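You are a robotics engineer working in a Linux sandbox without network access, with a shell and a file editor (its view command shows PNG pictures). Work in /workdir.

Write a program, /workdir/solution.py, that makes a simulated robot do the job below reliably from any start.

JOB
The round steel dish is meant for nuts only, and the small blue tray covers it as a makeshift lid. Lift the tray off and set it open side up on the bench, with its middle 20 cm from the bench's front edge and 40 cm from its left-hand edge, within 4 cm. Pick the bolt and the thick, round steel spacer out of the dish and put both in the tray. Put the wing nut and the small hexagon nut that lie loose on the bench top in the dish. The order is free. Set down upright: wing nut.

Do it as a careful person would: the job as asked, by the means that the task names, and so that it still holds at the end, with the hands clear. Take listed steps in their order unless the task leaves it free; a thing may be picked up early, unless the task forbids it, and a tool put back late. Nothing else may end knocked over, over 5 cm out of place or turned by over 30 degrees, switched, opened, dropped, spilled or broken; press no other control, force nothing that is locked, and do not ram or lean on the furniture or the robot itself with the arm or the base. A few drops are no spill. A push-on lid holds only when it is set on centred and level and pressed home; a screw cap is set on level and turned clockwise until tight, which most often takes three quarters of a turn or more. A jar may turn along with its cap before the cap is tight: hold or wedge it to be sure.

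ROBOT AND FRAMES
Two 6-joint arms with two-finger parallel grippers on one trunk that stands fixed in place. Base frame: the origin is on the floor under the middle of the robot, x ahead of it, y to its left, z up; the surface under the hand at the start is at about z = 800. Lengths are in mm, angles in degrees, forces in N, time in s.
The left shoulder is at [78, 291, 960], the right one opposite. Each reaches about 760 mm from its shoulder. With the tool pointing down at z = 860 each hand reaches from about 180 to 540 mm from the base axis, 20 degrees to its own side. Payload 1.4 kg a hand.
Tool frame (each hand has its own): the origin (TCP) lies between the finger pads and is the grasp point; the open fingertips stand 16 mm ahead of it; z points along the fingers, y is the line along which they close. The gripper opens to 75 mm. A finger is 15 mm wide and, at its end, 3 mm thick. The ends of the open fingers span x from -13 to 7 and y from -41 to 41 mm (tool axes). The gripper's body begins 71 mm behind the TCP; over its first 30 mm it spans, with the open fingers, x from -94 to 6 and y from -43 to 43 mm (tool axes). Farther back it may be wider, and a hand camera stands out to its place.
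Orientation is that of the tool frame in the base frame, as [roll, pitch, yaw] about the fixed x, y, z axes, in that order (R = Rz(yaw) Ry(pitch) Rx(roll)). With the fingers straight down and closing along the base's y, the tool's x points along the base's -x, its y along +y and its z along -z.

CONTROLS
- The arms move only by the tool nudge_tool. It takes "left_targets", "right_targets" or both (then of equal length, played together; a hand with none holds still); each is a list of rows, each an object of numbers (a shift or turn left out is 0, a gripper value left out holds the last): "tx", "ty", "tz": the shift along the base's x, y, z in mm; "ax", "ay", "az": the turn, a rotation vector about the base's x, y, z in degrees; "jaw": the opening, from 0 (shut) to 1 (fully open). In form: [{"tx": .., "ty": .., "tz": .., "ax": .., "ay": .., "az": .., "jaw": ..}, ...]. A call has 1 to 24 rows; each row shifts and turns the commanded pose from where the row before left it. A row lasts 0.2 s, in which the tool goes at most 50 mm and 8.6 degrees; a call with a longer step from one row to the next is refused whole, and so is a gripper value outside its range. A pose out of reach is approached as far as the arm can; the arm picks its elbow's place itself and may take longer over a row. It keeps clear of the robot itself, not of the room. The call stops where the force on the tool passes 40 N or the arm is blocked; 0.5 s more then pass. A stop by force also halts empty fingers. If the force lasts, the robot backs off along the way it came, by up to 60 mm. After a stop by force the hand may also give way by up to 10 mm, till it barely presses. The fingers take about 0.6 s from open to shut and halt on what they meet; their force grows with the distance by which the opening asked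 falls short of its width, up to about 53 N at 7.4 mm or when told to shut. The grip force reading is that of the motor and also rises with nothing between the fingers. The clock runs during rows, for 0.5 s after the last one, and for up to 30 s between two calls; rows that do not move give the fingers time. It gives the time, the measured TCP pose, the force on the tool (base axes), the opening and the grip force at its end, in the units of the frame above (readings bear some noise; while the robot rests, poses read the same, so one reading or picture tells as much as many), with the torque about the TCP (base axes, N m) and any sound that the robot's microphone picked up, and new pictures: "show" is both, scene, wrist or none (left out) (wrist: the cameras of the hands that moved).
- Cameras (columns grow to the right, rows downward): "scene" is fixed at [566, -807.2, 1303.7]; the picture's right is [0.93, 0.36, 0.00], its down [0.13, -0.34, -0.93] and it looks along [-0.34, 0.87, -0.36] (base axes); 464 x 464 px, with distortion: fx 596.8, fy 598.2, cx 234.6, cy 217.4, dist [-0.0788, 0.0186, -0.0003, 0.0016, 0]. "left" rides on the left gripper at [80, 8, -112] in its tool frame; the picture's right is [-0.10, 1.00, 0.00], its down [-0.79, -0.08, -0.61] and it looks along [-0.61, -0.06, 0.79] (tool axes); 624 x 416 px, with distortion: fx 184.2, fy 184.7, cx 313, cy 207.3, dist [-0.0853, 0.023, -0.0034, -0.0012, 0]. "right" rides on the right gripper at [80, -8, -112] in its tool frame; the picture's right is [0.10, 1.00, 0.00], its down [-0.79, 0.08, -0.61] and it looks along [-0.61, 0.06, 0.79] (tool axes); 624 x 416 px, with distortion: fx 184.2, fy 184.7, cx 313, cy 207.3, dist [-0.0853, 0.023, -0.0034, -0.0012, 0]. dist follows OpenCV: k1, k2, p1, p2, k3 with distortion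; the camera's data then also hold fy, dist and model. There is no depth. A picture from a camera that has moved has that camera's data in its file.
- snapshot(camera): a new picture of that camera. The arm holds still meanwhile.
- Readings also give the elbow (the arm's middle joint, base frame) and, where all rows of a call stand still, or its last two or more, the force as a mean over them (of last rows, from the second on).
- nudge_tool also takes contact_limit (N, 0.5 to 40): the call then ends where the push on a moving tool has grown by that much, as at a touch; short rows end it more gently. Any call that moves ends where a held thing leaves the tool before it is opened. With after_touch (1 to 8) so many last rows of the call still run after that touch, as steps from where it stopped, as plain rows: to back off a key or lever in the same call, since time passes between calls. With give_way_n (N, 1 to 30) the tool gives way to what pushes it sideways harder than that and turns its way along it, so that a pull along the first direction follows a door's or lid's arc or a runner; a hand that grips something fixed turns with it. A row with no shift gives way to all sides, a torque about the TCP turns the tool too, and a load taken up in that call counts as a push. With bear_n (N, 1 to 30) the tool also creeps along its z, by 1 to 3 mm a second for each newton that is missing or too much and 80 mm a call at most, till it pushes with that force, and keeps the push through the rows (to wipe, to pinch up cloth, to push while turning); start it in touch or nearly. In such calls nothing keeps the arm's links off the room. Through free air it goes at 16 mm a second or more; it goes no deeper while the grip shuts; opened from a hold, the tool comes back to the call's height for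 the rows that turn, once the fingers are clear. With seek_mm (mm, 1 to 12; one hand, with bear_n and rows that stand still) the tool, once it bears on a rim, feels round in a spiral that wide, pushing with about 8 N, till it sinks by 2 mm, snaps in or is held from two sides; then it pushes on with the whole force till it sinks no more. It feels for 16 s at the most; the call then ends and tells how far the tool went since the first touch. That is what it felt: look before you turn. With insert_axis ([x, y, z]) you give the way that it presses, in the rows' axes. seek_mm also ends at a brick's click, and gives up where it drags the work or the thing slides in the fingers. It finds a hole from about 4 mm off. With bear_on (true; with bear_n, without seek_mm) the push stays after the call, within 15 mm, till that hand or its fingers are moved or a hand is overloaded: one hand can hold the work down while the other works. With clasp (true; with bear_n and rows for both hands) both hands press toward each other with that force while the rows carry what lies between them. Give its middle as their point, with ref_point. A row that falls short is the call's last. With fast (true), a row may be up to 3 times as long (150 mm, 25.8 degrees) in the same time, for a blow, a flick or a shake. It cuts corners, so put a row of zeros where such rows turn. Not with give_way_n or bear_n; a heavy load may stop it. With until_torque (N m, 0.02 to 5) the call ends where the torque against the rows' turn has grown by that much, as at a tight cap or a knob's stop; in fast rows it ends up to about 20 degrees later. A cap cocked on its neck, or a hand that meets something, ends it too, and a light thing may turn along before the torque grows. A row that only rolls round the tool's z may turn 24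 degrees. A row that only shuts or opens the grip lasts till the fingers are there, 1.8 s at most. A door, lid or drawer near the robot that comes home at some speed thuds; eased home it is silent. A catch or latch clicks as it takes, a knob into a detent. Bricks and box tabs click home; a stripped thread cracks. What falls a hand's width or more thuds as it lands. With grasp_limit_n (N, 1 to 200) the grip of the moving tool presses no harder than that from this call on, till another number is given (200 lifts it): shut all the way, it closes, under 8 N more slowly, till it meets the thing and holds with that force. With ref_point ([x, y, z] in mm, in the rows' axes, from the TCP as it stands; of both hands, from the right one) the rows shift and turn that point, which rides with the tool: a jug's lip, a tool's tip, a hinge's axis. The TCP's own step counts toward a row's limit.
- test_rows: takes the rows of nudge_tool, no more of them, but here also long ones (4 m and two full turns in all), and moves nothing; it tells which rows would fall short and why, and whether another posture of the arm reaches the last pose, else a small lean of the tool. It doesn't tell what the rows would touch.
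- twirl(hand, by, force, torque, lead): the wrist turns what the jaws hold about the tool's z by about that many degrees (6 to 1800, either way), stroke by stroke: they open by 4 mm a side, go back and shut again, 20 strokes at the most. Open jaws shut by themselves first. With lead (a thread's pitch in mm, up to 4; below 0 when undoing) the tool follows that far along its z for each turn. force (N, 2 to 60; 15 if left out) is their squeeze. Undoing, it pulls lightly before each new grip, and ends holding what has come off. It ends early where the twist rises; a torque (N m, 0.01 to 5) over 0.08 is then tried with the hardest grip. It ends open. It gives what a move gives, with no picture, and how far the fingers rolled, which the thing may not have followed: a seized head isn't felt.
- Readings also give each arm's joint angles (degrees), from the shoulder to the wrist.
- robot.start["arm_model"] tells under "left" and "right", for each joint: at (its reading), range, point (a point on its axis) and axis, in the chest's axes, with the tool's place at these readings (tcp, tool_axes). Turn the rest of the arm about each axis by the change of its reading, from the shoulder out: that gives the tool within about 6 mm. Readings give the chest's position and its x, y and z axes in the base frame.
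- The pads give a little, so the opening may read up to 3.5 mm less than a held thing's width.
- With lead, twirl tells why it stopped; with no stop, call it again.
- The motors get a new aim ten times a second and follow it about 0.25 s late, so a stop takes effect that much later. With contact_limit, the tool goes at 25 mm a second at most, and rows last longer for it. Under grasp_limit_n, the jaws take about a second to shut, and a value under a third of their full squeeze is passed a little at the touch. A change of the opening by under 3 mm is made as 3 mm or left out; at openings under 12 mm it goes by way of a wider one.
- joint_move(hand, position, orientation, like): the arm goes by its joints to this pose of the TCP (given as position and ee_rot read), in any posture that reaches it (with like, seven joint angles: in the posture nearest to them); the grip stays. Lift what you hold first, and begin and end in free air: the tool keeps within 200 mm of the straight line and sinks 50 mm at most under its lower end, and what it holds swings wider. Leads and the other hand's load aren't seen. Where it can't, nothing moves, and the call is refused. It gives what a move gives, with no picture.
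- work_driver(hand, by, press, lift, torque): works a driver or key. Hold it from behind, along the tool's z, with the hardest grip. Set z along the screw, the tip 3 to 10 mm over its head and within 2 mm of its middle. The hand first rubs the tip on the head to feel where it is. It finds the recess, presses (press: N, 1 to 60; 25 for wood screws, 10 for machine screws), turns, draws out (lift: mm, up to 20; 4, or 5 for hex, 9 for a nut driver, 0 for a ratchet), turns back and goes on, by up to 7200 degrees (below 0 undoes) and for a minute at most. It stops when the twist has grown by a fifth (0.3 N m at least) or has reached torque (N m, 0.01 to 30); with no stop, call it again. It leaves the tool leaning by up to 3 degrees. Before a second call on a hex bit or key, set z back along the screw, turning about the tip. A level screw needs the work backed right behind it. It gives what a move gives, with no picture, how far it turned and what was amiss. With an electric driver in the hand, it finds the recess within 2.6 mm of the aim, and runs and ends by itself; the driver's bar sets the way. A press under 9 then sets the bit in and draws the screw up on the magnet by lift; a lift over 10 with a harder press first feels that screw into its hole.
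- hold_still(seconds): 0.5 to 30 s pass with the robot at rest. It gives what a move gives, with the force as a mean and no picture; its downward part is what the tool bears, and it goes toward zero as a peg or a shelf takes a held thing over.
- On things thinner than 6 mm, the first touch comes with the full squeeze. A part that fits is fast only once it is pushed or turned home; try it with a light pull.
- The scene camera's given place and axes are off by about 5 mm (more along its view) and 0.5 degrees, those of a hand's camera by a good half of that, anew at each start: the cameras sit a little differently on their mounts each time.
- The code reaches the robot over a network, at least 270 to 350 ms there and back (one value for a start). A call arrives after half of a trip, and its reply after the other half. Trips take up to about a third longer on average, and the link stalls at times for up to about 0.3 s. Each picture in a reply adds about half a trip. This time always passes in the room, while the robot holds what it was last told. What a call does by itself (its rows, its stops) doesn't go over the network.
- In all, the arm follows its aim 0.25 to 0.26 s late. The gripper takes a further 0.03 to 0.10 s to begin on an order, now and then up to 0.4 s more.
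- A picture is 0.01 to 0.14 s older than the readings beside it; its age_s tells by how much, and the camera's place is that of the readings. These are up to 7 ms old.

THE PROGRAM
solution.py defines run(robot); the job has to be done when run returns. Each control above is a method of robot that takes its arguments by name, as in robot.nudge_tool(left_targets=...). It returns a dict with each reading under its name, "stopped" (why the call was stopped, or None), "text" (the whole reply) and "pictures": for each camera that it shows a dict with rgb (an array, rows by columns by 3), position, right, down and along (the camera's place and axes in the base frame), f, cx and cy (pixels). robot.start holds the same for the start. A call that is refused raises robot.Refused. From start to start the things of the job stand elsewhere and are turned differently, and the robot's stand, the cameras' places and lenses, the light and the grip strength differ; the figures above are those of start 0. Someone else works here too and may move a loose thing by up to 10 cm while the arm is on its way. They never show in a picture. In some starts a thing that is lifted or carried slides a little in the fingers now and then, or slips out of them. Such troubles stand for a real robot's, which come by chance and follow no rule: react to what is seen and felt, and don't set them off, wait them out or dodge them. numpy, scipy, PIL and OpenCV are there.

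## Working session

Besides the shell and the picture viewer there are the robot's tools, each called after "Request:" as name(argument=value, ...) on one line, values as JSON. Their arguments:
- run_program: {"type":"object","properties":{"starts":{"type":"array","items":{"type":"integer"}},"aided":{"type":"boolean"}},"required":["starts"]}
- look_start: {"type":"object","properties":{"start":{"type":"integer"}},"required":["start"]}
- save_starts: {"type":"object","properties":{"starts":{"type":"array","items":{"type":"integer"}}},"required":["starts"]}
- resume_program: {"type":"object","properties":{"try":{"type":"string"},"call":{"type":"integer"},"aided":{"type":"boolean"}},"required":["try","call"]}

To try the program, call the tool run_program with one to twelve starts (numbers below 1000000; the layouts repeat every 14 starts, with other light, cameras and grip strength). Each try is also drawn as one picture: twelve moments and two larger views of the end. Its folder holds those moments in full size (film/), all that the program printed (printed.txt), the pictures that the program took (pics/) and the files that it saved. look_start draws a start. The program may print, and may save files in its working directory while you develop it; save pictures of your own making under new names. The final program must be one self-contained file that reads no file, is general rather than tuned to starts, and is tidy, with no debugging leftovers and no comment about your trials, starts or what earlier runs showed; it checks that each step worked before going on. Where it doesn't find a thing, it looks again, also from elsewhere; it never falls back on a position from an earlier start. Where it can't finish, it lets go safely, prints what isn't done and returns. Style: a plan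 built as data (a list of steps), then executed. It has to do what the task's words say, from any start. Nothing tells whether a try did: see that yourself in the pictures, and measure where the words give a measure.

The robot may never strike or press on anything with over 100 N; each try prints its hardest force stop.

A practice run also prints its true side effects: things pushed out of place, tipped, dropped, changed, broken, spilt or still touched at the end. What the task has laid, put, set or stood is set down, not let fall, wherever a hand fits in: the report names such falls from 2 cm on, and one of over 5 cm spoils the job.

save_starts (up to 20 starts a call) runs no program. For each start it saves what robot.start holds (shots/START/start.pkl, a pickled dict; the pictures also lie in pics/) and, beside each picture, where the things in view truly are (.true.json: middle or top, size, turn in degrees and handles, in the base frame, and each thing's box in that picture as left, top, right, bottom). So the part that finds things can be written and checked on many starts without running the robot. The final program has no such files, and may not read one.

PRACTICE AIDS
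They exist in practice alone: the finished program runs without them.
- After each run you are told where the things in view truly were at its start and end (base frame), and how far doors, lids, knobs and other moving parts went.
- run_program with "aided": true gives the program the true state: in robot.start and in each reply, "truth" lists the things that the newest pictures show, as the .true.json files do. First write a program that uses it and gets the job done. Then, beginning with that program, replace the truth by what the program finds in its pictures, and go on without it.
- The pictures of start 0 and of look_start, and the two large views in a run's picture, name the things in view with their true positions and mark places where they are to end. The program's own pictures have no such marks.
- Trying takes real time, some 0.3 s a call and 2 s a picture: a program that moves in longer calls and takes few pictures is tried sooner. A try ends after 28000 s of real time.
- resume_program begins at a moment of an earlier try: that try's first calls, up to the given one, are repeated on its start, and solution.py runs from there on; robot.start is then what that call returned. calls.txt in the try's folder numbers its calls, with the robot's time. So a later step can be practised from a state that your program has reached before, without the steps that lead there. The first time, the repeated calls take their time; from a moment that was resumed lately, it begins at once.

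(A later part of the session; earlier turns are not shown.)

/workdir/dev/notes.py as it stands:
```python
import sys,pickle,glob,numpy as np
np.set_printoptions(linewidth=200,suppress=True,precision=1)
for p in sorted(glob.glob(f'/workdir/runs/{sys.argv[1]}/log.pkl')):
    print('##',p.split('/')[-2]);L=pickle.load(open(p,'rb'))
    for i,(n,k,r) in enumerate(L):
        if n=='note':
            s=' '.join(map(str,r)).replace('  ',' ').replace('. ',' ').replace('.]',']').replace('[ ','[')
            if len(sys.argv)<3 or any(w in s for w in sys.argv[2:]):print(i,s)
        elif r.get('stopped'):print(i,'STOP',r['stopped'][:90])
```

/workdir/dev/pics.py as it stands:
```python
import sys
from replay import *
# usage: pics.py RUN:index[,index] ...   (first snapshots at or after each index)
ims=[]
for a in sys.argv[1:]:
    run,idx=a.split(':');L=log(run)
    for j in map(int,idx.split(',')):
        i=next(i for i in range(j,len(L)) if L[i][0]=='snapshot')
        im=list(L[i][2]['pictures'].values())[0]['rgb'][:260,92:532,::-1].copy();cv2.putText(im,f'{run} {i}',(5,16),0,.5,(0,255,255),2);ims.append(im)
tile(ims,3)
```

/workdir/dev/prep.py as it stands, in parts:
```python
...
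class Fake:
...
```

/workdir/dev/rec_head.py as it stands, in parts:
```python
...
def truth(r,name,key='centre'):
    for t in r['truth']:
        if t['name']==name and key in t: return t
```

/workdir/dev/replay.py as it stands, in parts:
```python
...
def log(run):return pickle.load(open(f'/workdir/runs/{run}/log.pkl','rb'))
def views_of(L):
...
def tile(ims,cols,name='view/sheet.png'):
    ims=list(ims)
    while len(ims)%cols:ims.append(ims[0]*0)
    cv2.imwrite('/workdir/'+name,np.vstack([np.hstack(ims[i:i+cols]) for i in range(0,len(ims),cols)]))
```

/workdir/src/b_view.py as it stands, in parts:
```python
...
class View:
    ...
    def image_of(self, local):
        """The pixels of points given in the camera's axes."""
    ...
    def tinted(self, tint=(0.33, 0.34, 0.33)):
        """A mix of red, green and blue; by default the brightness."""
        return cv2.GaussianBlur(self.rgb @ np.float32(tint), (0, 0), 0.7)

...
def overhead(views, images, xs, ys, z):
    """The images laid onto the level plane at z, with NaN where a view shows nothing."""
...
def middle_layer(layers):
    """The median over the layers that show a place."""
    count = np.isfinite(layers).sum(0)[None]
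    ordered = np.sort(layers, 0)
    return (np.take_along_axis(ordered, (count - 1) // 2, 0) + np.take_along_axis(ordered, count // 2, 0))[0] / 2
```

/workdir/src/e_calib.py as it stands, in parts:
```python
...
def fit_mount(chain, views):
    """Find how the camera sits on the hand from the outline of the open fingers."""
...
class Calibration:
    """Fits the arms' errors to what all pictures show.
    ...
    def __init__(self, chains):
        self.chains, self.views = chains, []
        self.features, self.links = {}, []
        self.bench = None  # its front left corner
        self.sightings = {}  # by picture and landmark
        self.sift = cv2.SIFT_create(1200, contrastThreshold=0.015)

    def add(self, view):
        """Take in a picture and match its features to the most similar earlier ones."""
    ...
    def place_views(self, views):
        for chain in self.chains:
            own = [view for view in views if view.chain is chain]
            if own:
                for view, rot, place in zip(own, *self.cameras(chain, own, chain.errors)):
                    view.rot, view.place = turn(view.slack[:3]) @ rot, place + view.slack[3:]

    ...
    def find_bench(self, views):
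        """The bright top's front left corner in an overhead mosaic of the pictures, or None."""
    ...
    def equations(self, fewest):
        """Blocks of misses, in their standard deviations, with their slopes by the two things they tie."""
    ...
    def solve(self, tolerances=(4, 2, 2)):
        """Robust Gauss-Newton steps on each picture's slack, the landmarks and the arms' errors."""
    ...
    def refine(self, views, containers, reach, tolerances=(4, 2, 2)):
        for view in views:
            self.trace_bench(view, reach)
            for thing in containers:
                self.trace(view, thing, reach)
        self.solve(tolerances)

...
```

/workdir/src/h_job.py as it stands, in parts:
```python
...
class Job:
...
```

Request:
run_program(starts=[76,77,78,79], aided=true)

```text
start 76: the program ran to its end; ended at 2407 s after 543 calls; force stops 0; side effects: wing nut1 tipped; picture: runs/019_start76/film.png
truly, at the start (base frame, mm): fuse tray middle [371.0, 70.0, 850.0], turned -90.0 degrees; workbench top top [450.0, 10.0, 800.0], turned -90.0 degrees; fuse tray top [371.0, 70.0, 845.0], turned -90.0 degrees; steel spacer middle [371.0, 40.0, 821.0], turned -90.0 degrees; wing nut middle [262.0, 103.0, 810.0], turned -23.0 degrees; nut dish top [371.0, 70.0, 814.0], turned -90.0 degrees; nut middle [473.0, 125.0, 804.0], turned 106.0 degrees; steel parts dish middle [371.0, 70.0, 821.0], turned -90.0 degrees; insulating tape middle [471.0, 240.0, 809.0], turned -90.0 degrees; flat screwdriver middle [536.0, 60.0, 815.0], turned -94.0 degrees; cross screwdriver middle [591.0, 50.0, 815.0], turned -82.0 degrees; sponge middle [500.0, -300.0, 816.0]
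truly, at the end (base frame, mm): fuse tray middle [390.0, -92.0, 808.0], turned -130.0 degrees; workbench top top [450.0, 10.0, 800.0], turned -90.0 degrees; bolt middle [393.0, 87.0, 823.0], turned -90.0 degrees; fuse tray top [390.0, -92.0, 803.0], turned -130.0 degrees; steel spacer middle [371.0, 60.0, 821.0], turned -111.0 degrees; wing nut middle [381.0, 68.0, 824.0], turned -60.0 degrees; nut dish top [371.0, 70.0, 814.0], turned -90.0 degrees; nut middle [473.0, 125.0, 804.0], turned 106.0 degrees; mains lead plug middle [533.0, -400.0, 825.0], turned -90.0 degrees; sponge middle [500.0, -300.0, 816.0]; insulating tape middle [471.0, 240.0, 809.0], turned -90.0 degrees; bench socket knob middle [570.0, -475.0, 832.0], turned to 45.0 degrees (shut -45.0, open 45.0); spare breaker middle [669.0, 470.0, 1065.0], turned -90.0 degrees; steel parts dish middle [371.0, 70.0, 821.0], turned -90.0 degrees; spare breaker middle [669.0, 530.0, 1065.0], turned -90.0 degrees; spare breaker middle [669.0, 590.0, 1065.0], turned -90.0 degrees
truly, parts that move: third spare breaker switch turns from 0 (shut) to 76 (open) degrees: -0 at the start, -0 to -0 on the way, -0 at the end; second spare breaker switch turns from 0 (shut) to 76 (open) degrees: -0 at the start, -0 to -0 on the way, -0 at the end; bench socket knob turns from -45 (shut) to 45 (open) degrees: 45 at the start, 45 to 45 on the way, 45 at the end; fuse test button slides from 0 (shut) to 4 (open) mm: -0 at the start, -0 to -0 on the way, -0 at the end; fan start button slides from 0 (shut) to 4 (open) mm: -0 at the start, -0 to -0 on the way, -0 at the end; top middle parts cabinet drawer slides from 0 (shut) to 125 (open) mm: 0 at the start, 0 to 0 on the way, 0 at the end; bottom middle parts cabinet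 drawer slides from 0 (shut) to 125 (open) mm: 0 at the start, 0 to 0 on the way, 0 at the end; fan stop button slides from 0 (shut) to 4 (open) mm: -0 at the start, -0 to -0 on the way, -0 at the end
Moving the wing nut into the dish: the fingers did not get it
Moving the wing nut into the dish: it does not stay where it is seen
Moving the wing nut into the dish: the fingers did not get it
Moving the wing nut into the dish: the wing nut is not in sight
Moving the wing nut into the dish: the wing nut is not in sight
Not done: the bolt into the tray; the spacer into the tray; the hexagon nut into the dish; the wing nut into the dish

start 77: the program ran to its end; ended at 985 s after 312 calls; force stops 0; side effects: wing nut1 tipped; picture: runs/019_start77/film.png
truly, at the start (base frame, mm): fuse tray middle [403.0, 20.0, 850.0], turned -90.0 degrees; workbench top top [550.0, -40.0, 800.0], turned -90.0 degrees; fuse tray top [403.0, 20.0, 845.0], turned -90.0 degrees; wing nut middle [418.0, 199.0, 810.0], turned 177.0 degrees; nut dish top [403.0, 20.0, 814.0], turned -90.0 degrees; nut middle [387.0, 166.0, 804.0], turned -84.0 degrees; steel parts dish middle [403.0, 20.0, 821.0], turned -90.0 degrees; insulating tape middle [503.0, 190.0, 809.0], turned -90.0 degrees; flat screwdriver middle [568.0, 10.0, 815.0], turned -94.0 degrees; cross screwdriver middle [623.0, 0.0, 815.0], turned -82.0 degrees; sponge middle [600.0, -350.0, 816.0]
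truly, at the end (base frame, mm): fuse tray middle [488.0, -140.0, 808.0], turned -90.0 degrees; workbench top top [550.0, -40.0, 800.0], turned -90.0 degrees; bolt middle [407.0, 41.0, 823.0], turned -90.0 degrees; fuse tray top [488.0, -140.0, 803.0], turned -90.0 degrees; steel spacer middle [403.0, -10.0, 821.0], turned -91.0 degrees; wing nut middle [380.0, -3.0, 819.0], turned 123.0 degrees; nut dish top [403.0, 20.0, 814.0], turned -90.0 degrees; nut middle [387.0, 166.0, 804.0], turned -84.0 degrees; insulating tape middle [503.0, 190.0, 809.0], turned -90.0 degrees; sponge middle [600.0, -350.0, 816.0]; mains lead plug middle [633.0, -450.0, 825.0], turned -90.0 degrees; steel parts dish middle [403.0, 20.0, 821.0], turned -90.0 degrees
truly, parts that move: bench socket knob turns from -45 (shut) to 45 (open) degrees: 45 at the start, 45 to 45 on the way, 45 at the end; fan start button slides from 0 (shut) to 4 (open) mm: -0 at the start, -0 to -0 on the way, -0 at the end; fan stop button slides from 0 (shut) to 4 (open) mm: -0 at the start, -0 to -0 on the way, -0 at the end; heater dial turns from 0 (shut) to 270 (open) degrees: 0 at the start, 0 to 0 on the way, 0 at the end; fourth spare breaker switch turns from 0 (shut) to 76 (open) degrees: -0 at the start, -0 to -0 on the way, -0 at the end; bottom left parts cabinet drawer slides from 0 (shut) to 125 (open) mm: 0 at the start, 0 to 0 on the way, 0 at the end; third spare breaker switch turns from 0 (shut) to 76 (open) degrees: -0 at the start, -0 to -0 on the way, -0 at the end; fuse test button slides from 0 (shut) to 4 (open) mm: -0 at the start, -0 to -0 on the way, -0 at the end
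Moving the tray onto the bench: the tray is not in sight
Not done: the bolt into the tray; the spacer into the tray; the hexagon nut into the dish

start 78: the program ran to its end; ended at 513 s after 173 calls; force stops 0; side effects: wing nut1 tipped; picture: runs/019_start78/film.png
truly, at the start (base frame, mm): fuse tray middle [519.0, 20.0, 850.0], turned -90.0 degrees; workbench top top [500.0, -40.0, 800.0], turned -90.0 degrees; fuse tray top [519.0, 20.0, 845.0], turned -90.0 degrees; wing nut middle [377.0, 76.0, 810.0], turned 73.0 degrees; nut dish top [519.0, 20.0, 814.0], turned -90.0 degrees; nut middle [433.0, 211.0, 804.0], turned 78.0 degrees; steel parts dish middle [519.0, 20.0, 821.0], turned -90.0 degrees; insulating tape middle [619.0, 190.0, 809.0], turned -90.0 degrees; sponge middle [550.0, -350.0, 816.0]
truly, at the end (base frame, mm): fuse tray middle [442.0, -137.0, 808.0], turned -91.0 degrees; workbench top top [500.0, -40.0, 800.0], turned -90.0 degrees; bolt middle [522.0, 38.0, 823.0], turned -91.0 degrees; fuse tray top [442.0, -137.0, 803.0], turned -91.0 degrees; steel spacer middle [520.0, -15.0, 821.0], turned -97.0 degrees; wing nut middle [558.0, -11.0, 820.0], turned -136.0 degrees; nut dish top [520.0, 20.0, 814.0], turned -91.0 degrees; nut middle [433.0, 211.0, 804.0], turned 78.0 degrees; sponge middle [550.0, -350.0, 816.0]; mains lead plug middle [583.0, -450.0, 825.0], turned -90.0 degrees; bench socket knob middle [620.0, -525.0, 832.0], turned to 45.0 degrees (shut -45.0, open 45.0); spare breaker middle [719.0, 420.0, 1065.0], turned -90.0 degrees; spare breaker middle [719.0, 480.0, 1065.0], turned -90.0 degrees; insulating tape middle [619.0, 190.0, 809.0], turned -90.0 degrees; second spare breaker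 switch middle [703.0, 540.0, 1102.0], turned to -0.0 degrees (shut 0.0, open 76.0); spare breaker middle [719.0, 540.0, 1065.0], turned -90.0 degrees
truly, parts that move: fourth spare breaker switch turns from 0 (shut) to 76 (open) degrees: -0 at the start, -0 to -0 on the way, -0 at the end; third spare breaker switch turns from 0 (shut) to 76 (open) degrees: -0 at the start, -0 to -0 on the way, -0 at the end; second spare breaker switch turns from 0 (shut) to 76 (open) degrees: -0 at the start, -0 to -0 on the way, -0 at the end; bench socket knob turns from -45 (shut) to 45 (open) degrees: 45 at the start, 45 to 45 on the way, 45 at the end; fan start button slides from 0 (shut) to 4 (open) mm: -0 at the start, -0 to -0 on the way, -0 at the end; top left parts cabinet drawer slides from 0 (shut) to 125 (open) mm: 0 at the start, 0 to 0 on the way, 0 at the end; fan stop button slides from 0 (shut) to 4 (open) mm: -0 at the start, -0 to -0 on the way, -0 at the end; heater dial turns from 0 (shut) to 270 (open) degrees: 0 at the start, 0 to 0 on the way, 0 at the end
Moving the wing nut into the dish: the fingers did not get it
Moving the wing nut into the dish: the fingers did not get it
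Moving the wing nut into the dish: the fingers did not get it
Moving the wing nut into the dish: the fingers did not get it
Moving the wing nut into the dish: there is no clear way
Moving the wing nut into the dish: the fingers did not get it
Not done: the bolt into the tray; the spacer into the tray; the hexagon nut into the dish; the wing nut into the dish

start 79: the program ran to its end; ended at 344 s after 110 calls; force stops 0; side effects: none; picture: runs/019_start79/film.png
truly, at the start (base frame, mm): fuse tray middle [460.0, 5.0, 850.0], turned -90.0 degrees; workbench top top [500.0, -90.0, 800.0], turned -90.0 degrees; fuse tray top [460.0, 5.0, 845.0], turned -90.0 degrees; wing nut middle [294.0, 110.0, 810.0], turned -82.0 degrees; nut dish top [460.0, 5.0, 814.0], turned -90.0 degrees; nut middle [505.0, 112.0, 804.0], turned -112.0 degrees; steel parts dish middle [460.0, 5.0, 821.0], turned -90.0 degrees; insulating tape middle [560.0, 175.0, 809.0], turned -90.0 degrees; flat screwdriver middle [625.0, -5.0, 815.0], turned -94.0 degrees
truly, at the end (base frame, mm): fuse tray middle [441.0, -189.0, 808.0], turned -90.0 degrees; workbench top top [500.0, -90.0, 800.0], turned -90.0 degrees; bolt middle [460.0, 25.0, 823.0], turned -90.0 degrees; fuse tray top [441.0, -189.0, 803.0], turned -90.0 degrees; steel spacer middle [460.0, -25.0, 821.0], turned -90.0 degrees; wing nut middle [476.0, 13.0, 824.0], turned -37.0 degrees; nut dish top [460.0, 5.0, 814.0], turned -90.0 degrees; nut middle [505.0, 112.0, 804.0], turned -112.0 degrees; sponge middle [550.0, -400.0, 816.0]; mains lead plug middle [583.0, -500.0, 825.0], turned -90.0 degrees; insulating tape middle [560.0, 175.0, 809.0], turned -90.0 degrees; third spare breaker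 switch middle [703.0, 430.0, 1102.0], turned to -0.0 degrees (shut 0.0, open 76.0); second spare breaker switch middle [703.0, 490.0, 1102.0], turned to -0.0 degrees (shut 0.0, open 76.0); spare breaker middle [719.0, 430.0, 1065.0], turned -90.0 degrees; spare breaker middle [719.0, 370.0, 1065.0], turned -90.0 degrees; spare breaker middle [719.0, 490.0, 1065.0], turned -90.0 degrees
truly, parts that move: third spare breaker switch turns from 0 (shut) to 76 (open) degrees: -0 at the start, -0 to -0 on the way, -0 at the end; fourth spare breaker switch turns from 0 (shut) to 76 (open) degrees: -0 at the start, -0 to -0 on the way, -0 at the end; second spare breaker switch turns from 0 (shut) to 76 (open) degrees: -0 at the start, -0 to -0 on the way, -0 at the end; first spare breaker switch turns from 0 (shut) to 76 (open) degrees: -0 at the start, -0 to -0 on the way, -0 at the end; bench socket knob turns from -45 (shut) to 45 (open) degrees: 45 at the start, 45 to 45 on the way, 45 at the end; fan start button slides from 0 (shut) to 4 (open) mm: -0 at the start, -0 to -0 on the way, -0 at the end; fan stop button slides from 0 (shut) to 4 (open) mm: -0 at the start, -0 to -0 on the way, -0 at the end; heater dial turns from 0 (shut) to 270 (open) degrees: 0 at the start, 0 to 0 on the way, 0 at the end
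Stopped: the wing nut is not in sight
Not done: the bolt into the tray; the spacer into the tray; the hexagon nut into the dish; the wing nut into the dish
```

```bash
cd /workdir/dev && python3 notes.py '019_*' 'pick wing' 'down wing' LANDED RESULT | cut -c1-140
```

```text
## 019_start76
75 pick wing nut right [156 -0  0] k0 [0 0 0.5] open 32 gap 11.8 cost 0
77 down wing nut [156 -0 -50] k0 [371 77 814] gap 11.8 cost 0
98 LANDED wing nut [356.0, 79.0, 825.0] 50
128 pick wing nut right [155 -10  0] k1 [-8  0  0.5] open 32 gap 11.2 cost 11
132 down wing nut [135 40  0] k0 [347 71 814] gap 11.2 cost 18
139 RESULT wing nut [339.0, 79.0, 824.0] 0
148 pick wing nut right [133 -0  0] k0 [0 0 0.5] open 32 gap 11.5 cost 3
150 down wing nut [93 -0 -50] k0 [440 -150 800] gap 11.5 cost 13
164 LANDED wing nut [440.0, -148.0, 810.0] 0
176 pick wing nut right [93 -0 0] k0 [0 0 0.5] open 32 gap 11.5 cost 0
180 down wing nut [93 -0 0] k0 [364 46 814] gap 11.5 cost 1
199 pick wing nut left [-85  5  0] k0 [0 0 0.5] FAIL the fingers did not get it open 32 gap 5.1 cost 6
348 pick wing nut right [116 40 -7] k3 [5 0 0] FAIL it does not stay where it is seen open 57 gap 56.6 cost 56
436 pick wing nut right [116 40 -7] k3 [5 0 0] FAIL the fingers did not get it open 57 gap 1.9 cost 52
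672 pick wing nut right [-27 40  0] k2 [5 0 0] FAIL the wing nut is not in sight open 50 gap 74.9 cost 48
790 pick wing nut left [35 40 -0] k3 [5 0 0] FAIL the wing nut is not in sight open 57 gap 74.6 cost 39
837 RESULT wing nut [381.0, 68.0, 824.0] 123
## 019_start77
189 pick wing nut left [45 -0 0] k0 [0 0 0.5] open 32 gap 11.6 cost 0
191 down wing nut [45 -0 -50] k0 [425 22 814] gap 11.4 cost 0
214 LANDED wing nut [430.0, 16.0, 824.0] 0
215 RESULT wing nut [430.0, 16.0, 824.0] 0
224 pick wing nut left [45 -0 0] k0 [0 0 0.5] open 32 gap 11.6 cost 1
226 down wing nut [45 -0 -50] k0 [376 -318 800] gap 11.6 cost 6
240 LANDED wing nut [382.0, -321.0, 810.0] 0
249 pick wing nut right [45 -0 0] k0 [0 0 0.5] open 32 gap 11.6 cost 1
253 down wing nut [45 -0 0] k0 [377 22 814] gap 11.6 cost 2
260 RESULT wing nut [380.0, 22.0, 824.0] 0
271 pick wing nut right [45 5 0] k0 [0 0 0.5] open 32 gap 11.6 cost 4
273 down wing nut [55  5 -50] k0 [409 14 814] gap 11.6 cost 1
315 LANDED wing nut [422.0, 12.0, 825.0] 50
327 pick wing nut left [36 -10 -0] k1 [-8  0  0.5] open 32 gap 11.4 cost 7
331 down wing nut [36 40 -0] k0 [377 22 814] gap 11.4 cost 17
355 RESULT wing nut [383.0, 24.0, 824.0] 0
368 pick wing nut left [-145 -10  0] k1 [-8  0  0.5] open 32 gap 11.4 cost 8
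371 down wing nut [75 -10 -50] k1 [418 161 800] gap 11.4 cost 12
394 LANDED wing nut [406.0, 160.0, 805.0] 114
404 pick wing nut left [-0 40 -0] k3 [5 0 0] open 57 gap 36.4 cost 29
408 down wing nut [50 -40 -0] k0 [393 14 814] gap 36.4 cost 50
415 RESULT wing nut [380.0, -3.0, 819.0] 114
## 019_start78
73 pick wing nut left [-108  -0  0] k0 [0 0 0.5] open 32 gap 11.6 cost 0
76 down wing nut [2 -0 -50] k0 [526 20 814] gap 11.6 cost 8
97 LANDED wing nut [542.0, -4.0, 819.0] 114
106 pick wing nut right [58 30 0] k3 [-2  0  0.5] FAIL the fingers did not get it open 35 gap 7.5 cost 32
135 pick wing nut right [60 30 -7] k3 [-2  0  0.5] FAIL the fingers did not get it open 28 gap 7.5 cost 54
152 pick wing nut right [54 30 -7] k3 [-2  0  0.5] FAIL the fingers did not get it open 28 gap 7.5 cost 103
172 pick wing nut right [52 30 -14] k3 [-2  0  0.5] FAIL the fingers did not get it open 22 gap 7.5 cost 148
194 nopick wing nut FAIL there is no clear way
214 pick wing nut right [46 30 -14] k2 [-2  0  0.5] FAIL the fingers did not get it open 22 gap 7.5 cost 148
224 RESULT wing nut [558.0, -11.0, 820.0] 90
## 019_start79
70 pick wing nut left [-82 -0  0] k0 [0 0 0.5] open 32 gap 11.4 cost 0
72 down wing nut [-12 -0 -50] k0 [476 12 814] gap 11.4 cost 6
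```

```bash
cd /workdir/dev && python3 notes.py '019_start77' tray dish| cut -c1-140 | head -60 | awk 'NR<12 || NR>40'; python3 pics.py 019_start77:44,48,52,56,60,64
```

```text
## 019_start77
41 spot tray n12 r450 NOT near [501 53 800] 1.9s
71 spot tray n20 r450 0.84 k0 [406 46 842] 99 err [0.9 5.8 0 ] -1 tilt 0 2.4s
79 spot tray n1 r18 NOT near [414 32 842] 0.1s
80 spot tray n1 r130 NOT near [414 32 842] 0.7s
85 spot dish n2 r18 NOT near [413 33 800] 0.1s
86 spot tray n2 r170 NOT near [414 32 842] 8.3s
93 spot dish n3 r18 NOT near [413 33 800] 0.2s
94 spot tray n3 r170 NOT near [413 33 800] 13.3s
99 spot dish n2 r18 NOT near [413 33 800] 0.1s
100 spot tray n2 r170 NOT near [371 166 800] 9.8s
292 spot dish n3 r18 1.40 k0 [400 22 800] 0 err [0.3 0.6 0 ] 0 tilt 0 0.1s
298 spot tray n2 r18 1.03 k0 [486 -138 800] 90 err [1.1 1 0 ] -0 tilt 0 0.1s
299 spot dish n2 r18 0.89 k0 [401 22 800] 0 err [1 0.4 0 ] 0 tilt 0 0.0s
305 spot tray n2 r18 NOT near [486 -138 800] 0.0s
306 spot dish n2 r18 0.89 k0 [401 21 800] 0 err [1 -0.5 0 ] 0 tilt 0 0.1s
312 spot tray n2 r18 1.03 k0 [486 -138 800] 90 err [1 0.9 0 ] -0 tilt 0 0.1s
313 spot dish n2 r18 1.36 k0 [402 22 800] 0 err [1.6 1.1 0 ] 0 tilt 0 0.0s
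330 spot dish n1 r18 0.61 k0 [401 22 800] 0 err [0.8 0.5 0 ] 0 tilt 0 0.1s
343 spot tray n2 r18 0.75 k0 [481 -139 800] 94 err [-3.9 0.4 0 ] 4 tilt 0 0.1s
344 spot dish n2 r18 1.58 k0 [401 20 800] 0 err [0.6 -0.9 0 ] 0 tilt 0 0.0s
352 spot tray n3 r18 0.75 k0 [486 -138 800] 90 err [0.9 1.3 0 ] -0 tilt 0 0.2s
353 spot dish n3 r18 1.63 k0 [401 21 800] 0 err [0.6 -0  0 ] 0 tilt 0 0.1s
382 spot tray n2 r18 NOT near [486 -138 800] 0.0s
383 spot dish n2 r18 0.95 k0 [401 22 800] 0 err [0.6 0.6 0 ] 0 tilt 0 0.1s
391 spot tray n3 r18 0.75 k0 [486 -138 800] 90 err [0.9 1.1 0 ] -0 tilt 0 0.2s
392 spot dish n3 r18 1.66 k0 [401 21 800] 0 err [0.5 -0.1 0 ] 0 tilt 0 0.1s
407 spot dish n1 r18 1.14 k0 [401 22 800] 0 err [0.3 0.7 0 ] 0 tilt 0 0.1s
```

View /workdir/view/sheet.png

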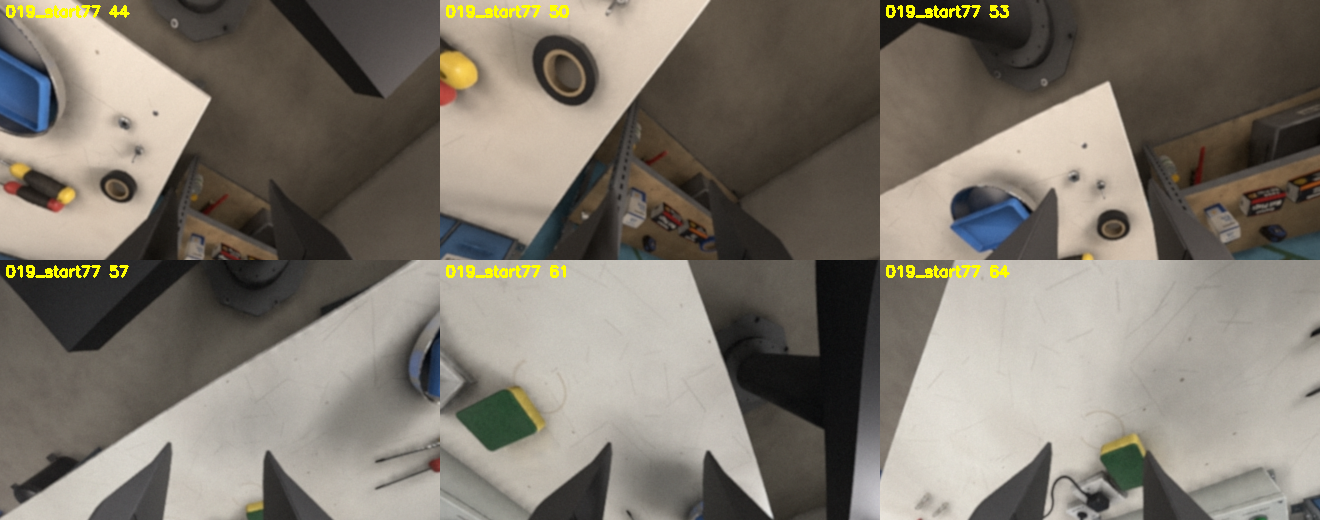

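```bash
cd /workdir/dev && export OMP_NUM_THREADS=1 OPENBLAS_NUM_THREADS=1 && cat t_surv.py | head -40; cat > t_begin.py <<'EOF'
from prep import *
run=sys.argv[1];L=log(run);ch,views=views_of(L);job=Job(Fake(L[0][2]));cal=job.calibration=Calibration(list(ch.values()))
sv=views[:12]
for v in sv:cal.add(v)
print('features',[len(cal.features.get(v,[[]])[0]) for v in sv])
print('links',[(sv.index(a),sv.index(b),len(r)) for a,b,r,_ in cal.links])
top=views[-1].truth[('workbench top',False)]['top'];print('true corner',top[0]-260,top[1]+300)
for c in cal.chains:fit_mount(c,[v for v in sv if v.chain is c]);print(c.mount_shift)
cal.place_views(sv);cal.solve((30,20,10,5,5))
for c in cal.chains:print(c.errors)
cal.bench=cal.find_bench(sv);print(cal.bench)
xs,ys=np.arange(100.,760,1.5),np.arange(-420.,560,1.5)
ims=[np.nan_to_num(middle_layer(overhead(vs,(v.tinted() for v in vs),xs,ys,800)))[::-1,::-1] for vs in (sv[:6],sv[6:])]
cv2.imwrite('/workdir/view/sheet.png',np.hstack(ims))
cal.refine(sv,[],12,(20,10,5,5));cal.refine(sv,[],6);print(cal.bench)
for c in cal.chains:print(c.errors)
EOF
python3 t_begin.py 019_start77
```

```text
# replay the survey of the real Job on a log
from replay import *
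import replay
from multiprocessing import Pool
class Fake:
    class Refused(Exception):pass
    def __init__(s,L):s.start=L[0][2];s.L=[x for x in L[1:] if x[0]!='note'];s.i=0;s.last=s.start
    def nudge_tool(s,**k):
        while s.L[s.i][0]!='snapshot':s.last=s.L[s.i][2];s.i+=1
        return s.last
    def snapshot(s,camera):s.nudge_tool();s.i+=1;return s.L[s.i-1][2]
def one(run):
    L=log(run);f=Fake(L);job=Job(f);t0=time.time();job.survey();cal=job.calibration;T={}
    for n,k,r in L[:50]:
        if n!='note':
            for t in r.get('truth',[]):T.setdefault((t['name'],'centre' in t),t)
    for v in cal.views:v.truth=T
    out=run+' %.0fs'%(time.time()-t0)
    for n,t in job.things.items():out+=' | %s %.2f %s'%(n[:4],t.score,(t.place-true_place(cal,cal.views[0],n)[0])[:2].round(1))
    xs,ys=np.arange(150.,850,2),np.arange(-500.,360,2)
    im=np.dstack([np.nan_to_num(middle_layer(overhead(cal.views,[v.rgb[...,c].astype(np.float32) for v in cal.views],xs,ys,805))) for c in(2,1,0)]).astype(np.uint8)
    for p in job.clutter[np.argsort(job.clutter[:,2])]:im[int((p[0]-150)/2),int((p[1]+500)/2)]=(0,int(min(255,(p[2]-800)*5)),255)
    return out,im[::-1,::-1]
if __name__=='__main__':
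    with Pool(2) as p:R=p.map(one,sys.argv[1:] or RUNS[:12],1)
    for r in R:print(r[0])
    tile([r[1] for r in R],4)
features [634, 552, 387, 601, 778, 550, 535, 571, 284, 564, 886, 496]
links [(0, 1, 146), (0, 2, 11), (1, 5, 129), (0, 5, 89), (1, 6, 29), (5, 6, 25), (0, 6, 27), (4, 6, 12), (6, 7, 113), (1, 7, 25), (5, 7, 27), (0, 7, 27), (4, 7, 10), (6, 8, 11), (7, 8, 11), (0, 9, 10), (6, 10, 13), (7, 10, 32), (8, 10, 16), (5, 10, 12), (7, 11, 78), (6, 11, 60), (1, 11, 14), (5, 11, 16), (0, 11, 12)]
true corner 290.0 260.0
[-1.94 -0.13  1.05]
[0.48 2.47 2.84]
[ -1.99   3.42   2.13  11.06   5.78  12.4  -42.19 -23.06  52.02  -1.     1.23  -0.12   0.56   0.57   1.19]
[ -6.3   -3.38   3.02  13.89  -8.74 -28.32  42.19  23.06 -48.02  -4.47   2.19  -0.15  -0.48   0.8   11.66]
Thing(kind=None, place=array([192., 330., 800.]), yaw=np.float64(6.0), score=np.float32(0.6527418))
Thing(kind=None, place=array([206.35, 294.25, 800.  ]), yaw=np.float64(12.65180214874793), score=np.float32(0.6527418))
[ -3.57   0.78   1.51   9.32   9.31  10.65 -48.32 -18.37  17.47  -0.19   1.89  -0.03  -0.26   0.5    0.74]
[ -8.72  -6.39   1.92  12.99  -7.18 -30.14  48.32  18.36 -75.16  -4.37   2.48   0.12  -0.7    0.71  13.92][ WARN:0@4.492] global loadsave.cpp:1063 imwrite_ Unsupported depth image for selected encoder is fallbacked to CV_8U.
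```

View /workdir/view/sheet.png

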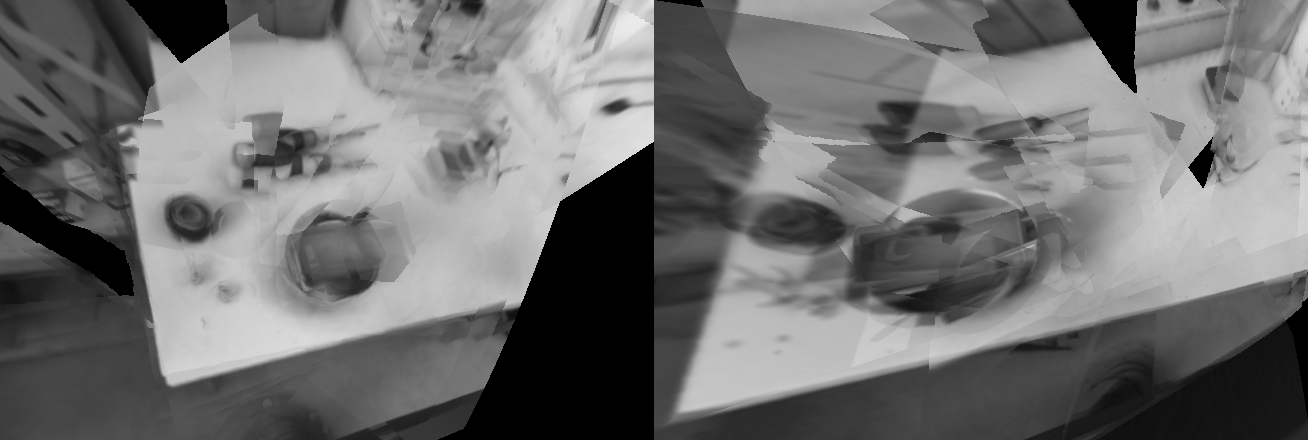

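```bash
cd /workdir/dev && export OMP_NUM_THREADS=1 OPENBLAS_NUM_THREADS=1 && cat > t_begin2.py <<'EOF'
from prep import *
run=sys.argv[1];L=log(run);ch,views=views_of(L);job=Job(Fake(L[0][2]));cal=job.calibration=Calibration(list(ch.values()))
sv=views[:12]
for v in sv:cal.add(v)
for c in cal.chains:fit_mount(c,[v for v in sv if v.chain is c])
cal.place_views(sv)
def show():
    print(' '.join('%d-%d(%d):%.0f'%(sv.index(a),sv.index(b),len(m),np.median(abs(m))) for a,b,m,_ in cal.equations(10)))
    for c in cal.chains:print('    ',c.errors.round(1))
show()
for t in (30,20,10,5,5):cal.solve((t,));show()
ims=[]
for a,b,ra,rb in cal.links:
    if len(ra)>=25 and a.chain is not b.chain or (sv.index(a),sv.index(b))==(7,10):
        im=np.hstack([a.rgb,b.rgb])[...,::-1].copy()
        for p,q in zip(a.image_of(ra),b.image_of(rb)):cv2.line(im,tuple(p.astype(int)),tuple((q+[624,0]).astype(int)),(0,0,255),1)
        cv2.putText(im,'%d-%d'%(sv.index(a),sv.index(b)),(5,30),0,1,(0,255,255),2);ims.append(cv2.resize(im,None,fx=.55,fy=.55,interpolation=cv2.INTER_AREA))
tile(ims,2)
EOF
python3 t_begin2.py 019_start77
```

```text
0-1(146):1 0-2(11):64 1-5(129):0 0-5(89):1 1-6(29):41 5-6(25):38 0-6(27):44 4-6(12):27 6-7(113):2 1-7(25):44 5-7(27):43 0-7(27):45 4-7(10):41 6-8(11):22 7-8(11):23 0-9(10):106 6-10(13):51 7-10(32):231 8-10(16):53 5-10(12):178 7-11(78):1 6-11(60):2 1-11(14):43 5-11(16):43 0-11(12):47
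     [ 0.  -0.3  0.   0.   0.   0.   0.   0.   2.   0.   0.   0.   0.3  0.2  1.3]
     [ 0.  -0.3  0.   0.   0.   0.   0.   0.   2.   0.   0.   0.   0.3  0.2  1.3]
0-1(146):1 0-2(11):75 1-5(129):1 0-5(89):1 1-6(29):14 5-6(25):14 0-6(27):16 4-6(12):12 6-7(113):1 1-7(25):13 5-7(27):13 0-7(27):14 4-7(10):30 6-8(11):60 7-8(11):47 0-9(10):127 6-10(13):61 7-10(32):82 8-10(16):114 5-10(12):235 7-11(78):3 6-11(60):1 1-11(14):17 5-11(16):19 0-11(12):20
     [ -0.3   2.4   1.9   6.8   5.1   4.1 -20.6  -4.5  37.1  -1.    0.7  -0.    0.5   0.5   1.3]
     [ -2.4  -1.8   1.7  12.9  -8.7 -13.2  20.6   4.5 -33.1  -4.6  -2.6  -0.1   0.2   0.8  11.7]
0-1(146):1 0-2(11):82 1-5(129):1 0-5(89):1 1-6(29):1 5-6(25):1 0-6(27):0 4-6(12):4 6-7(113):2 1-7(25):1 5-7(27):1 0-7(27):1 4-7(10):23 6-8(11):51 7-8(11):39 0-9(10):129 6-10(13):67 7-10(32):10 8-10(16):102 5-10(12):245 7-11(78):2 6-11(60):2 1-11(14):4 5-11(16):5 0-11(12):5
     [ -1.5   3.7   2.5   9.8   5.1   9.4 -35.2 -21.8  51.   -1.2   1.1  -0.1   0.6   0.7   1.2]
     [ -5.9  -3.2   3.9  15.8  -8.8 -25.1  35.2  21.8 -47.   -4.2  -0.8  -0.1  -0.8   0.7  10.1]
0-1(146):1 0-2(11):80 1-5(129):1 0-5(89):1 1-6(29):1 5-6(25):1 0-6(27):1 4-6(12):9 6-7(113):2 1-7(25):1 5-7(27):1 0-7(27):0 4-7(10):26 6-8(11):60 7-8(11):49 0-9(10):125 6-10(13):54 7-10(32):2 8-10(16):89 5-10(12):244 7-11(78):2 6-11(60):1 1-11(14):3 5-11(16):4 0-11(12):4
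     [ -2.    3.4   2.2   9.9   5.2  11.6 -40.8 -26.3  49.4  -1.2   1.   -0.1   0.6   0.7   1.2]
     [ -6.6  -3.7   3.7  14.1  -7.  -28.1  40.8  26.3 -45.4  -5.2   0.6  -0.1  -0.5   0.9  12.5]
0-1(146):1 0-2(11):79 1-5(129):1 0-5(89):1 1-6(29):1 5-6(25):1 0-6(27):1 4-6(12):13 6-7(113):2 1-7(25):1 5-7(27):1 0-7(27):1 4-7(10):30 6-8(11):64 7-8(11):53 0-9(10):123 6-10(13):49 7-10(32):1 8-10(16):81 5-10(12):244 7-11(78):1 6-11(60):1 1-11(14):3 5-11(16):3 0-11(12):3
     [ -2.2   3.2   1.9  10.    4.9  12.7 -44.3 -25.7  47.5  -1.2   0.9  -0.1   0.6   0.6   1.2]
     [ -7.   -3.9   3.3  13.7  -6.  -29.6  44.3  25.7 -43.5  -5.5   1.2  -0.1  -0.3   0.9  12.8]
0-1(146):1 0-2(11):79 1-5(129):1 0-5(89):1 1-6(29):1 5-6(25):0 0-6(27):1 4-6(12):14 6-7(113):1 1-7(25):1 5-7(27):0 0-7(27):1 4-7(10):30 6-8(11):65 7-8(11):53 0-9(10):123 6-10(13):49 7-10(32):1 8-10(16):79 5-10(12):244 7-11(78):1 6-11(60):1 1-11(14):4 5-11(16):3 0-11(12):2
     [ -2.2   3.1   1.9   9.9   4.7  12.9 -45.  -25.   46.8  -1.2   0.9  -0.1   0.6   0.6   1.2]
     [ -7.   -4.1   3.2  13.9  -5.7 -29.8  45.   25.  -42.8  -5.5   1.3  -0.1  -0.3   0.9  12.7]
```

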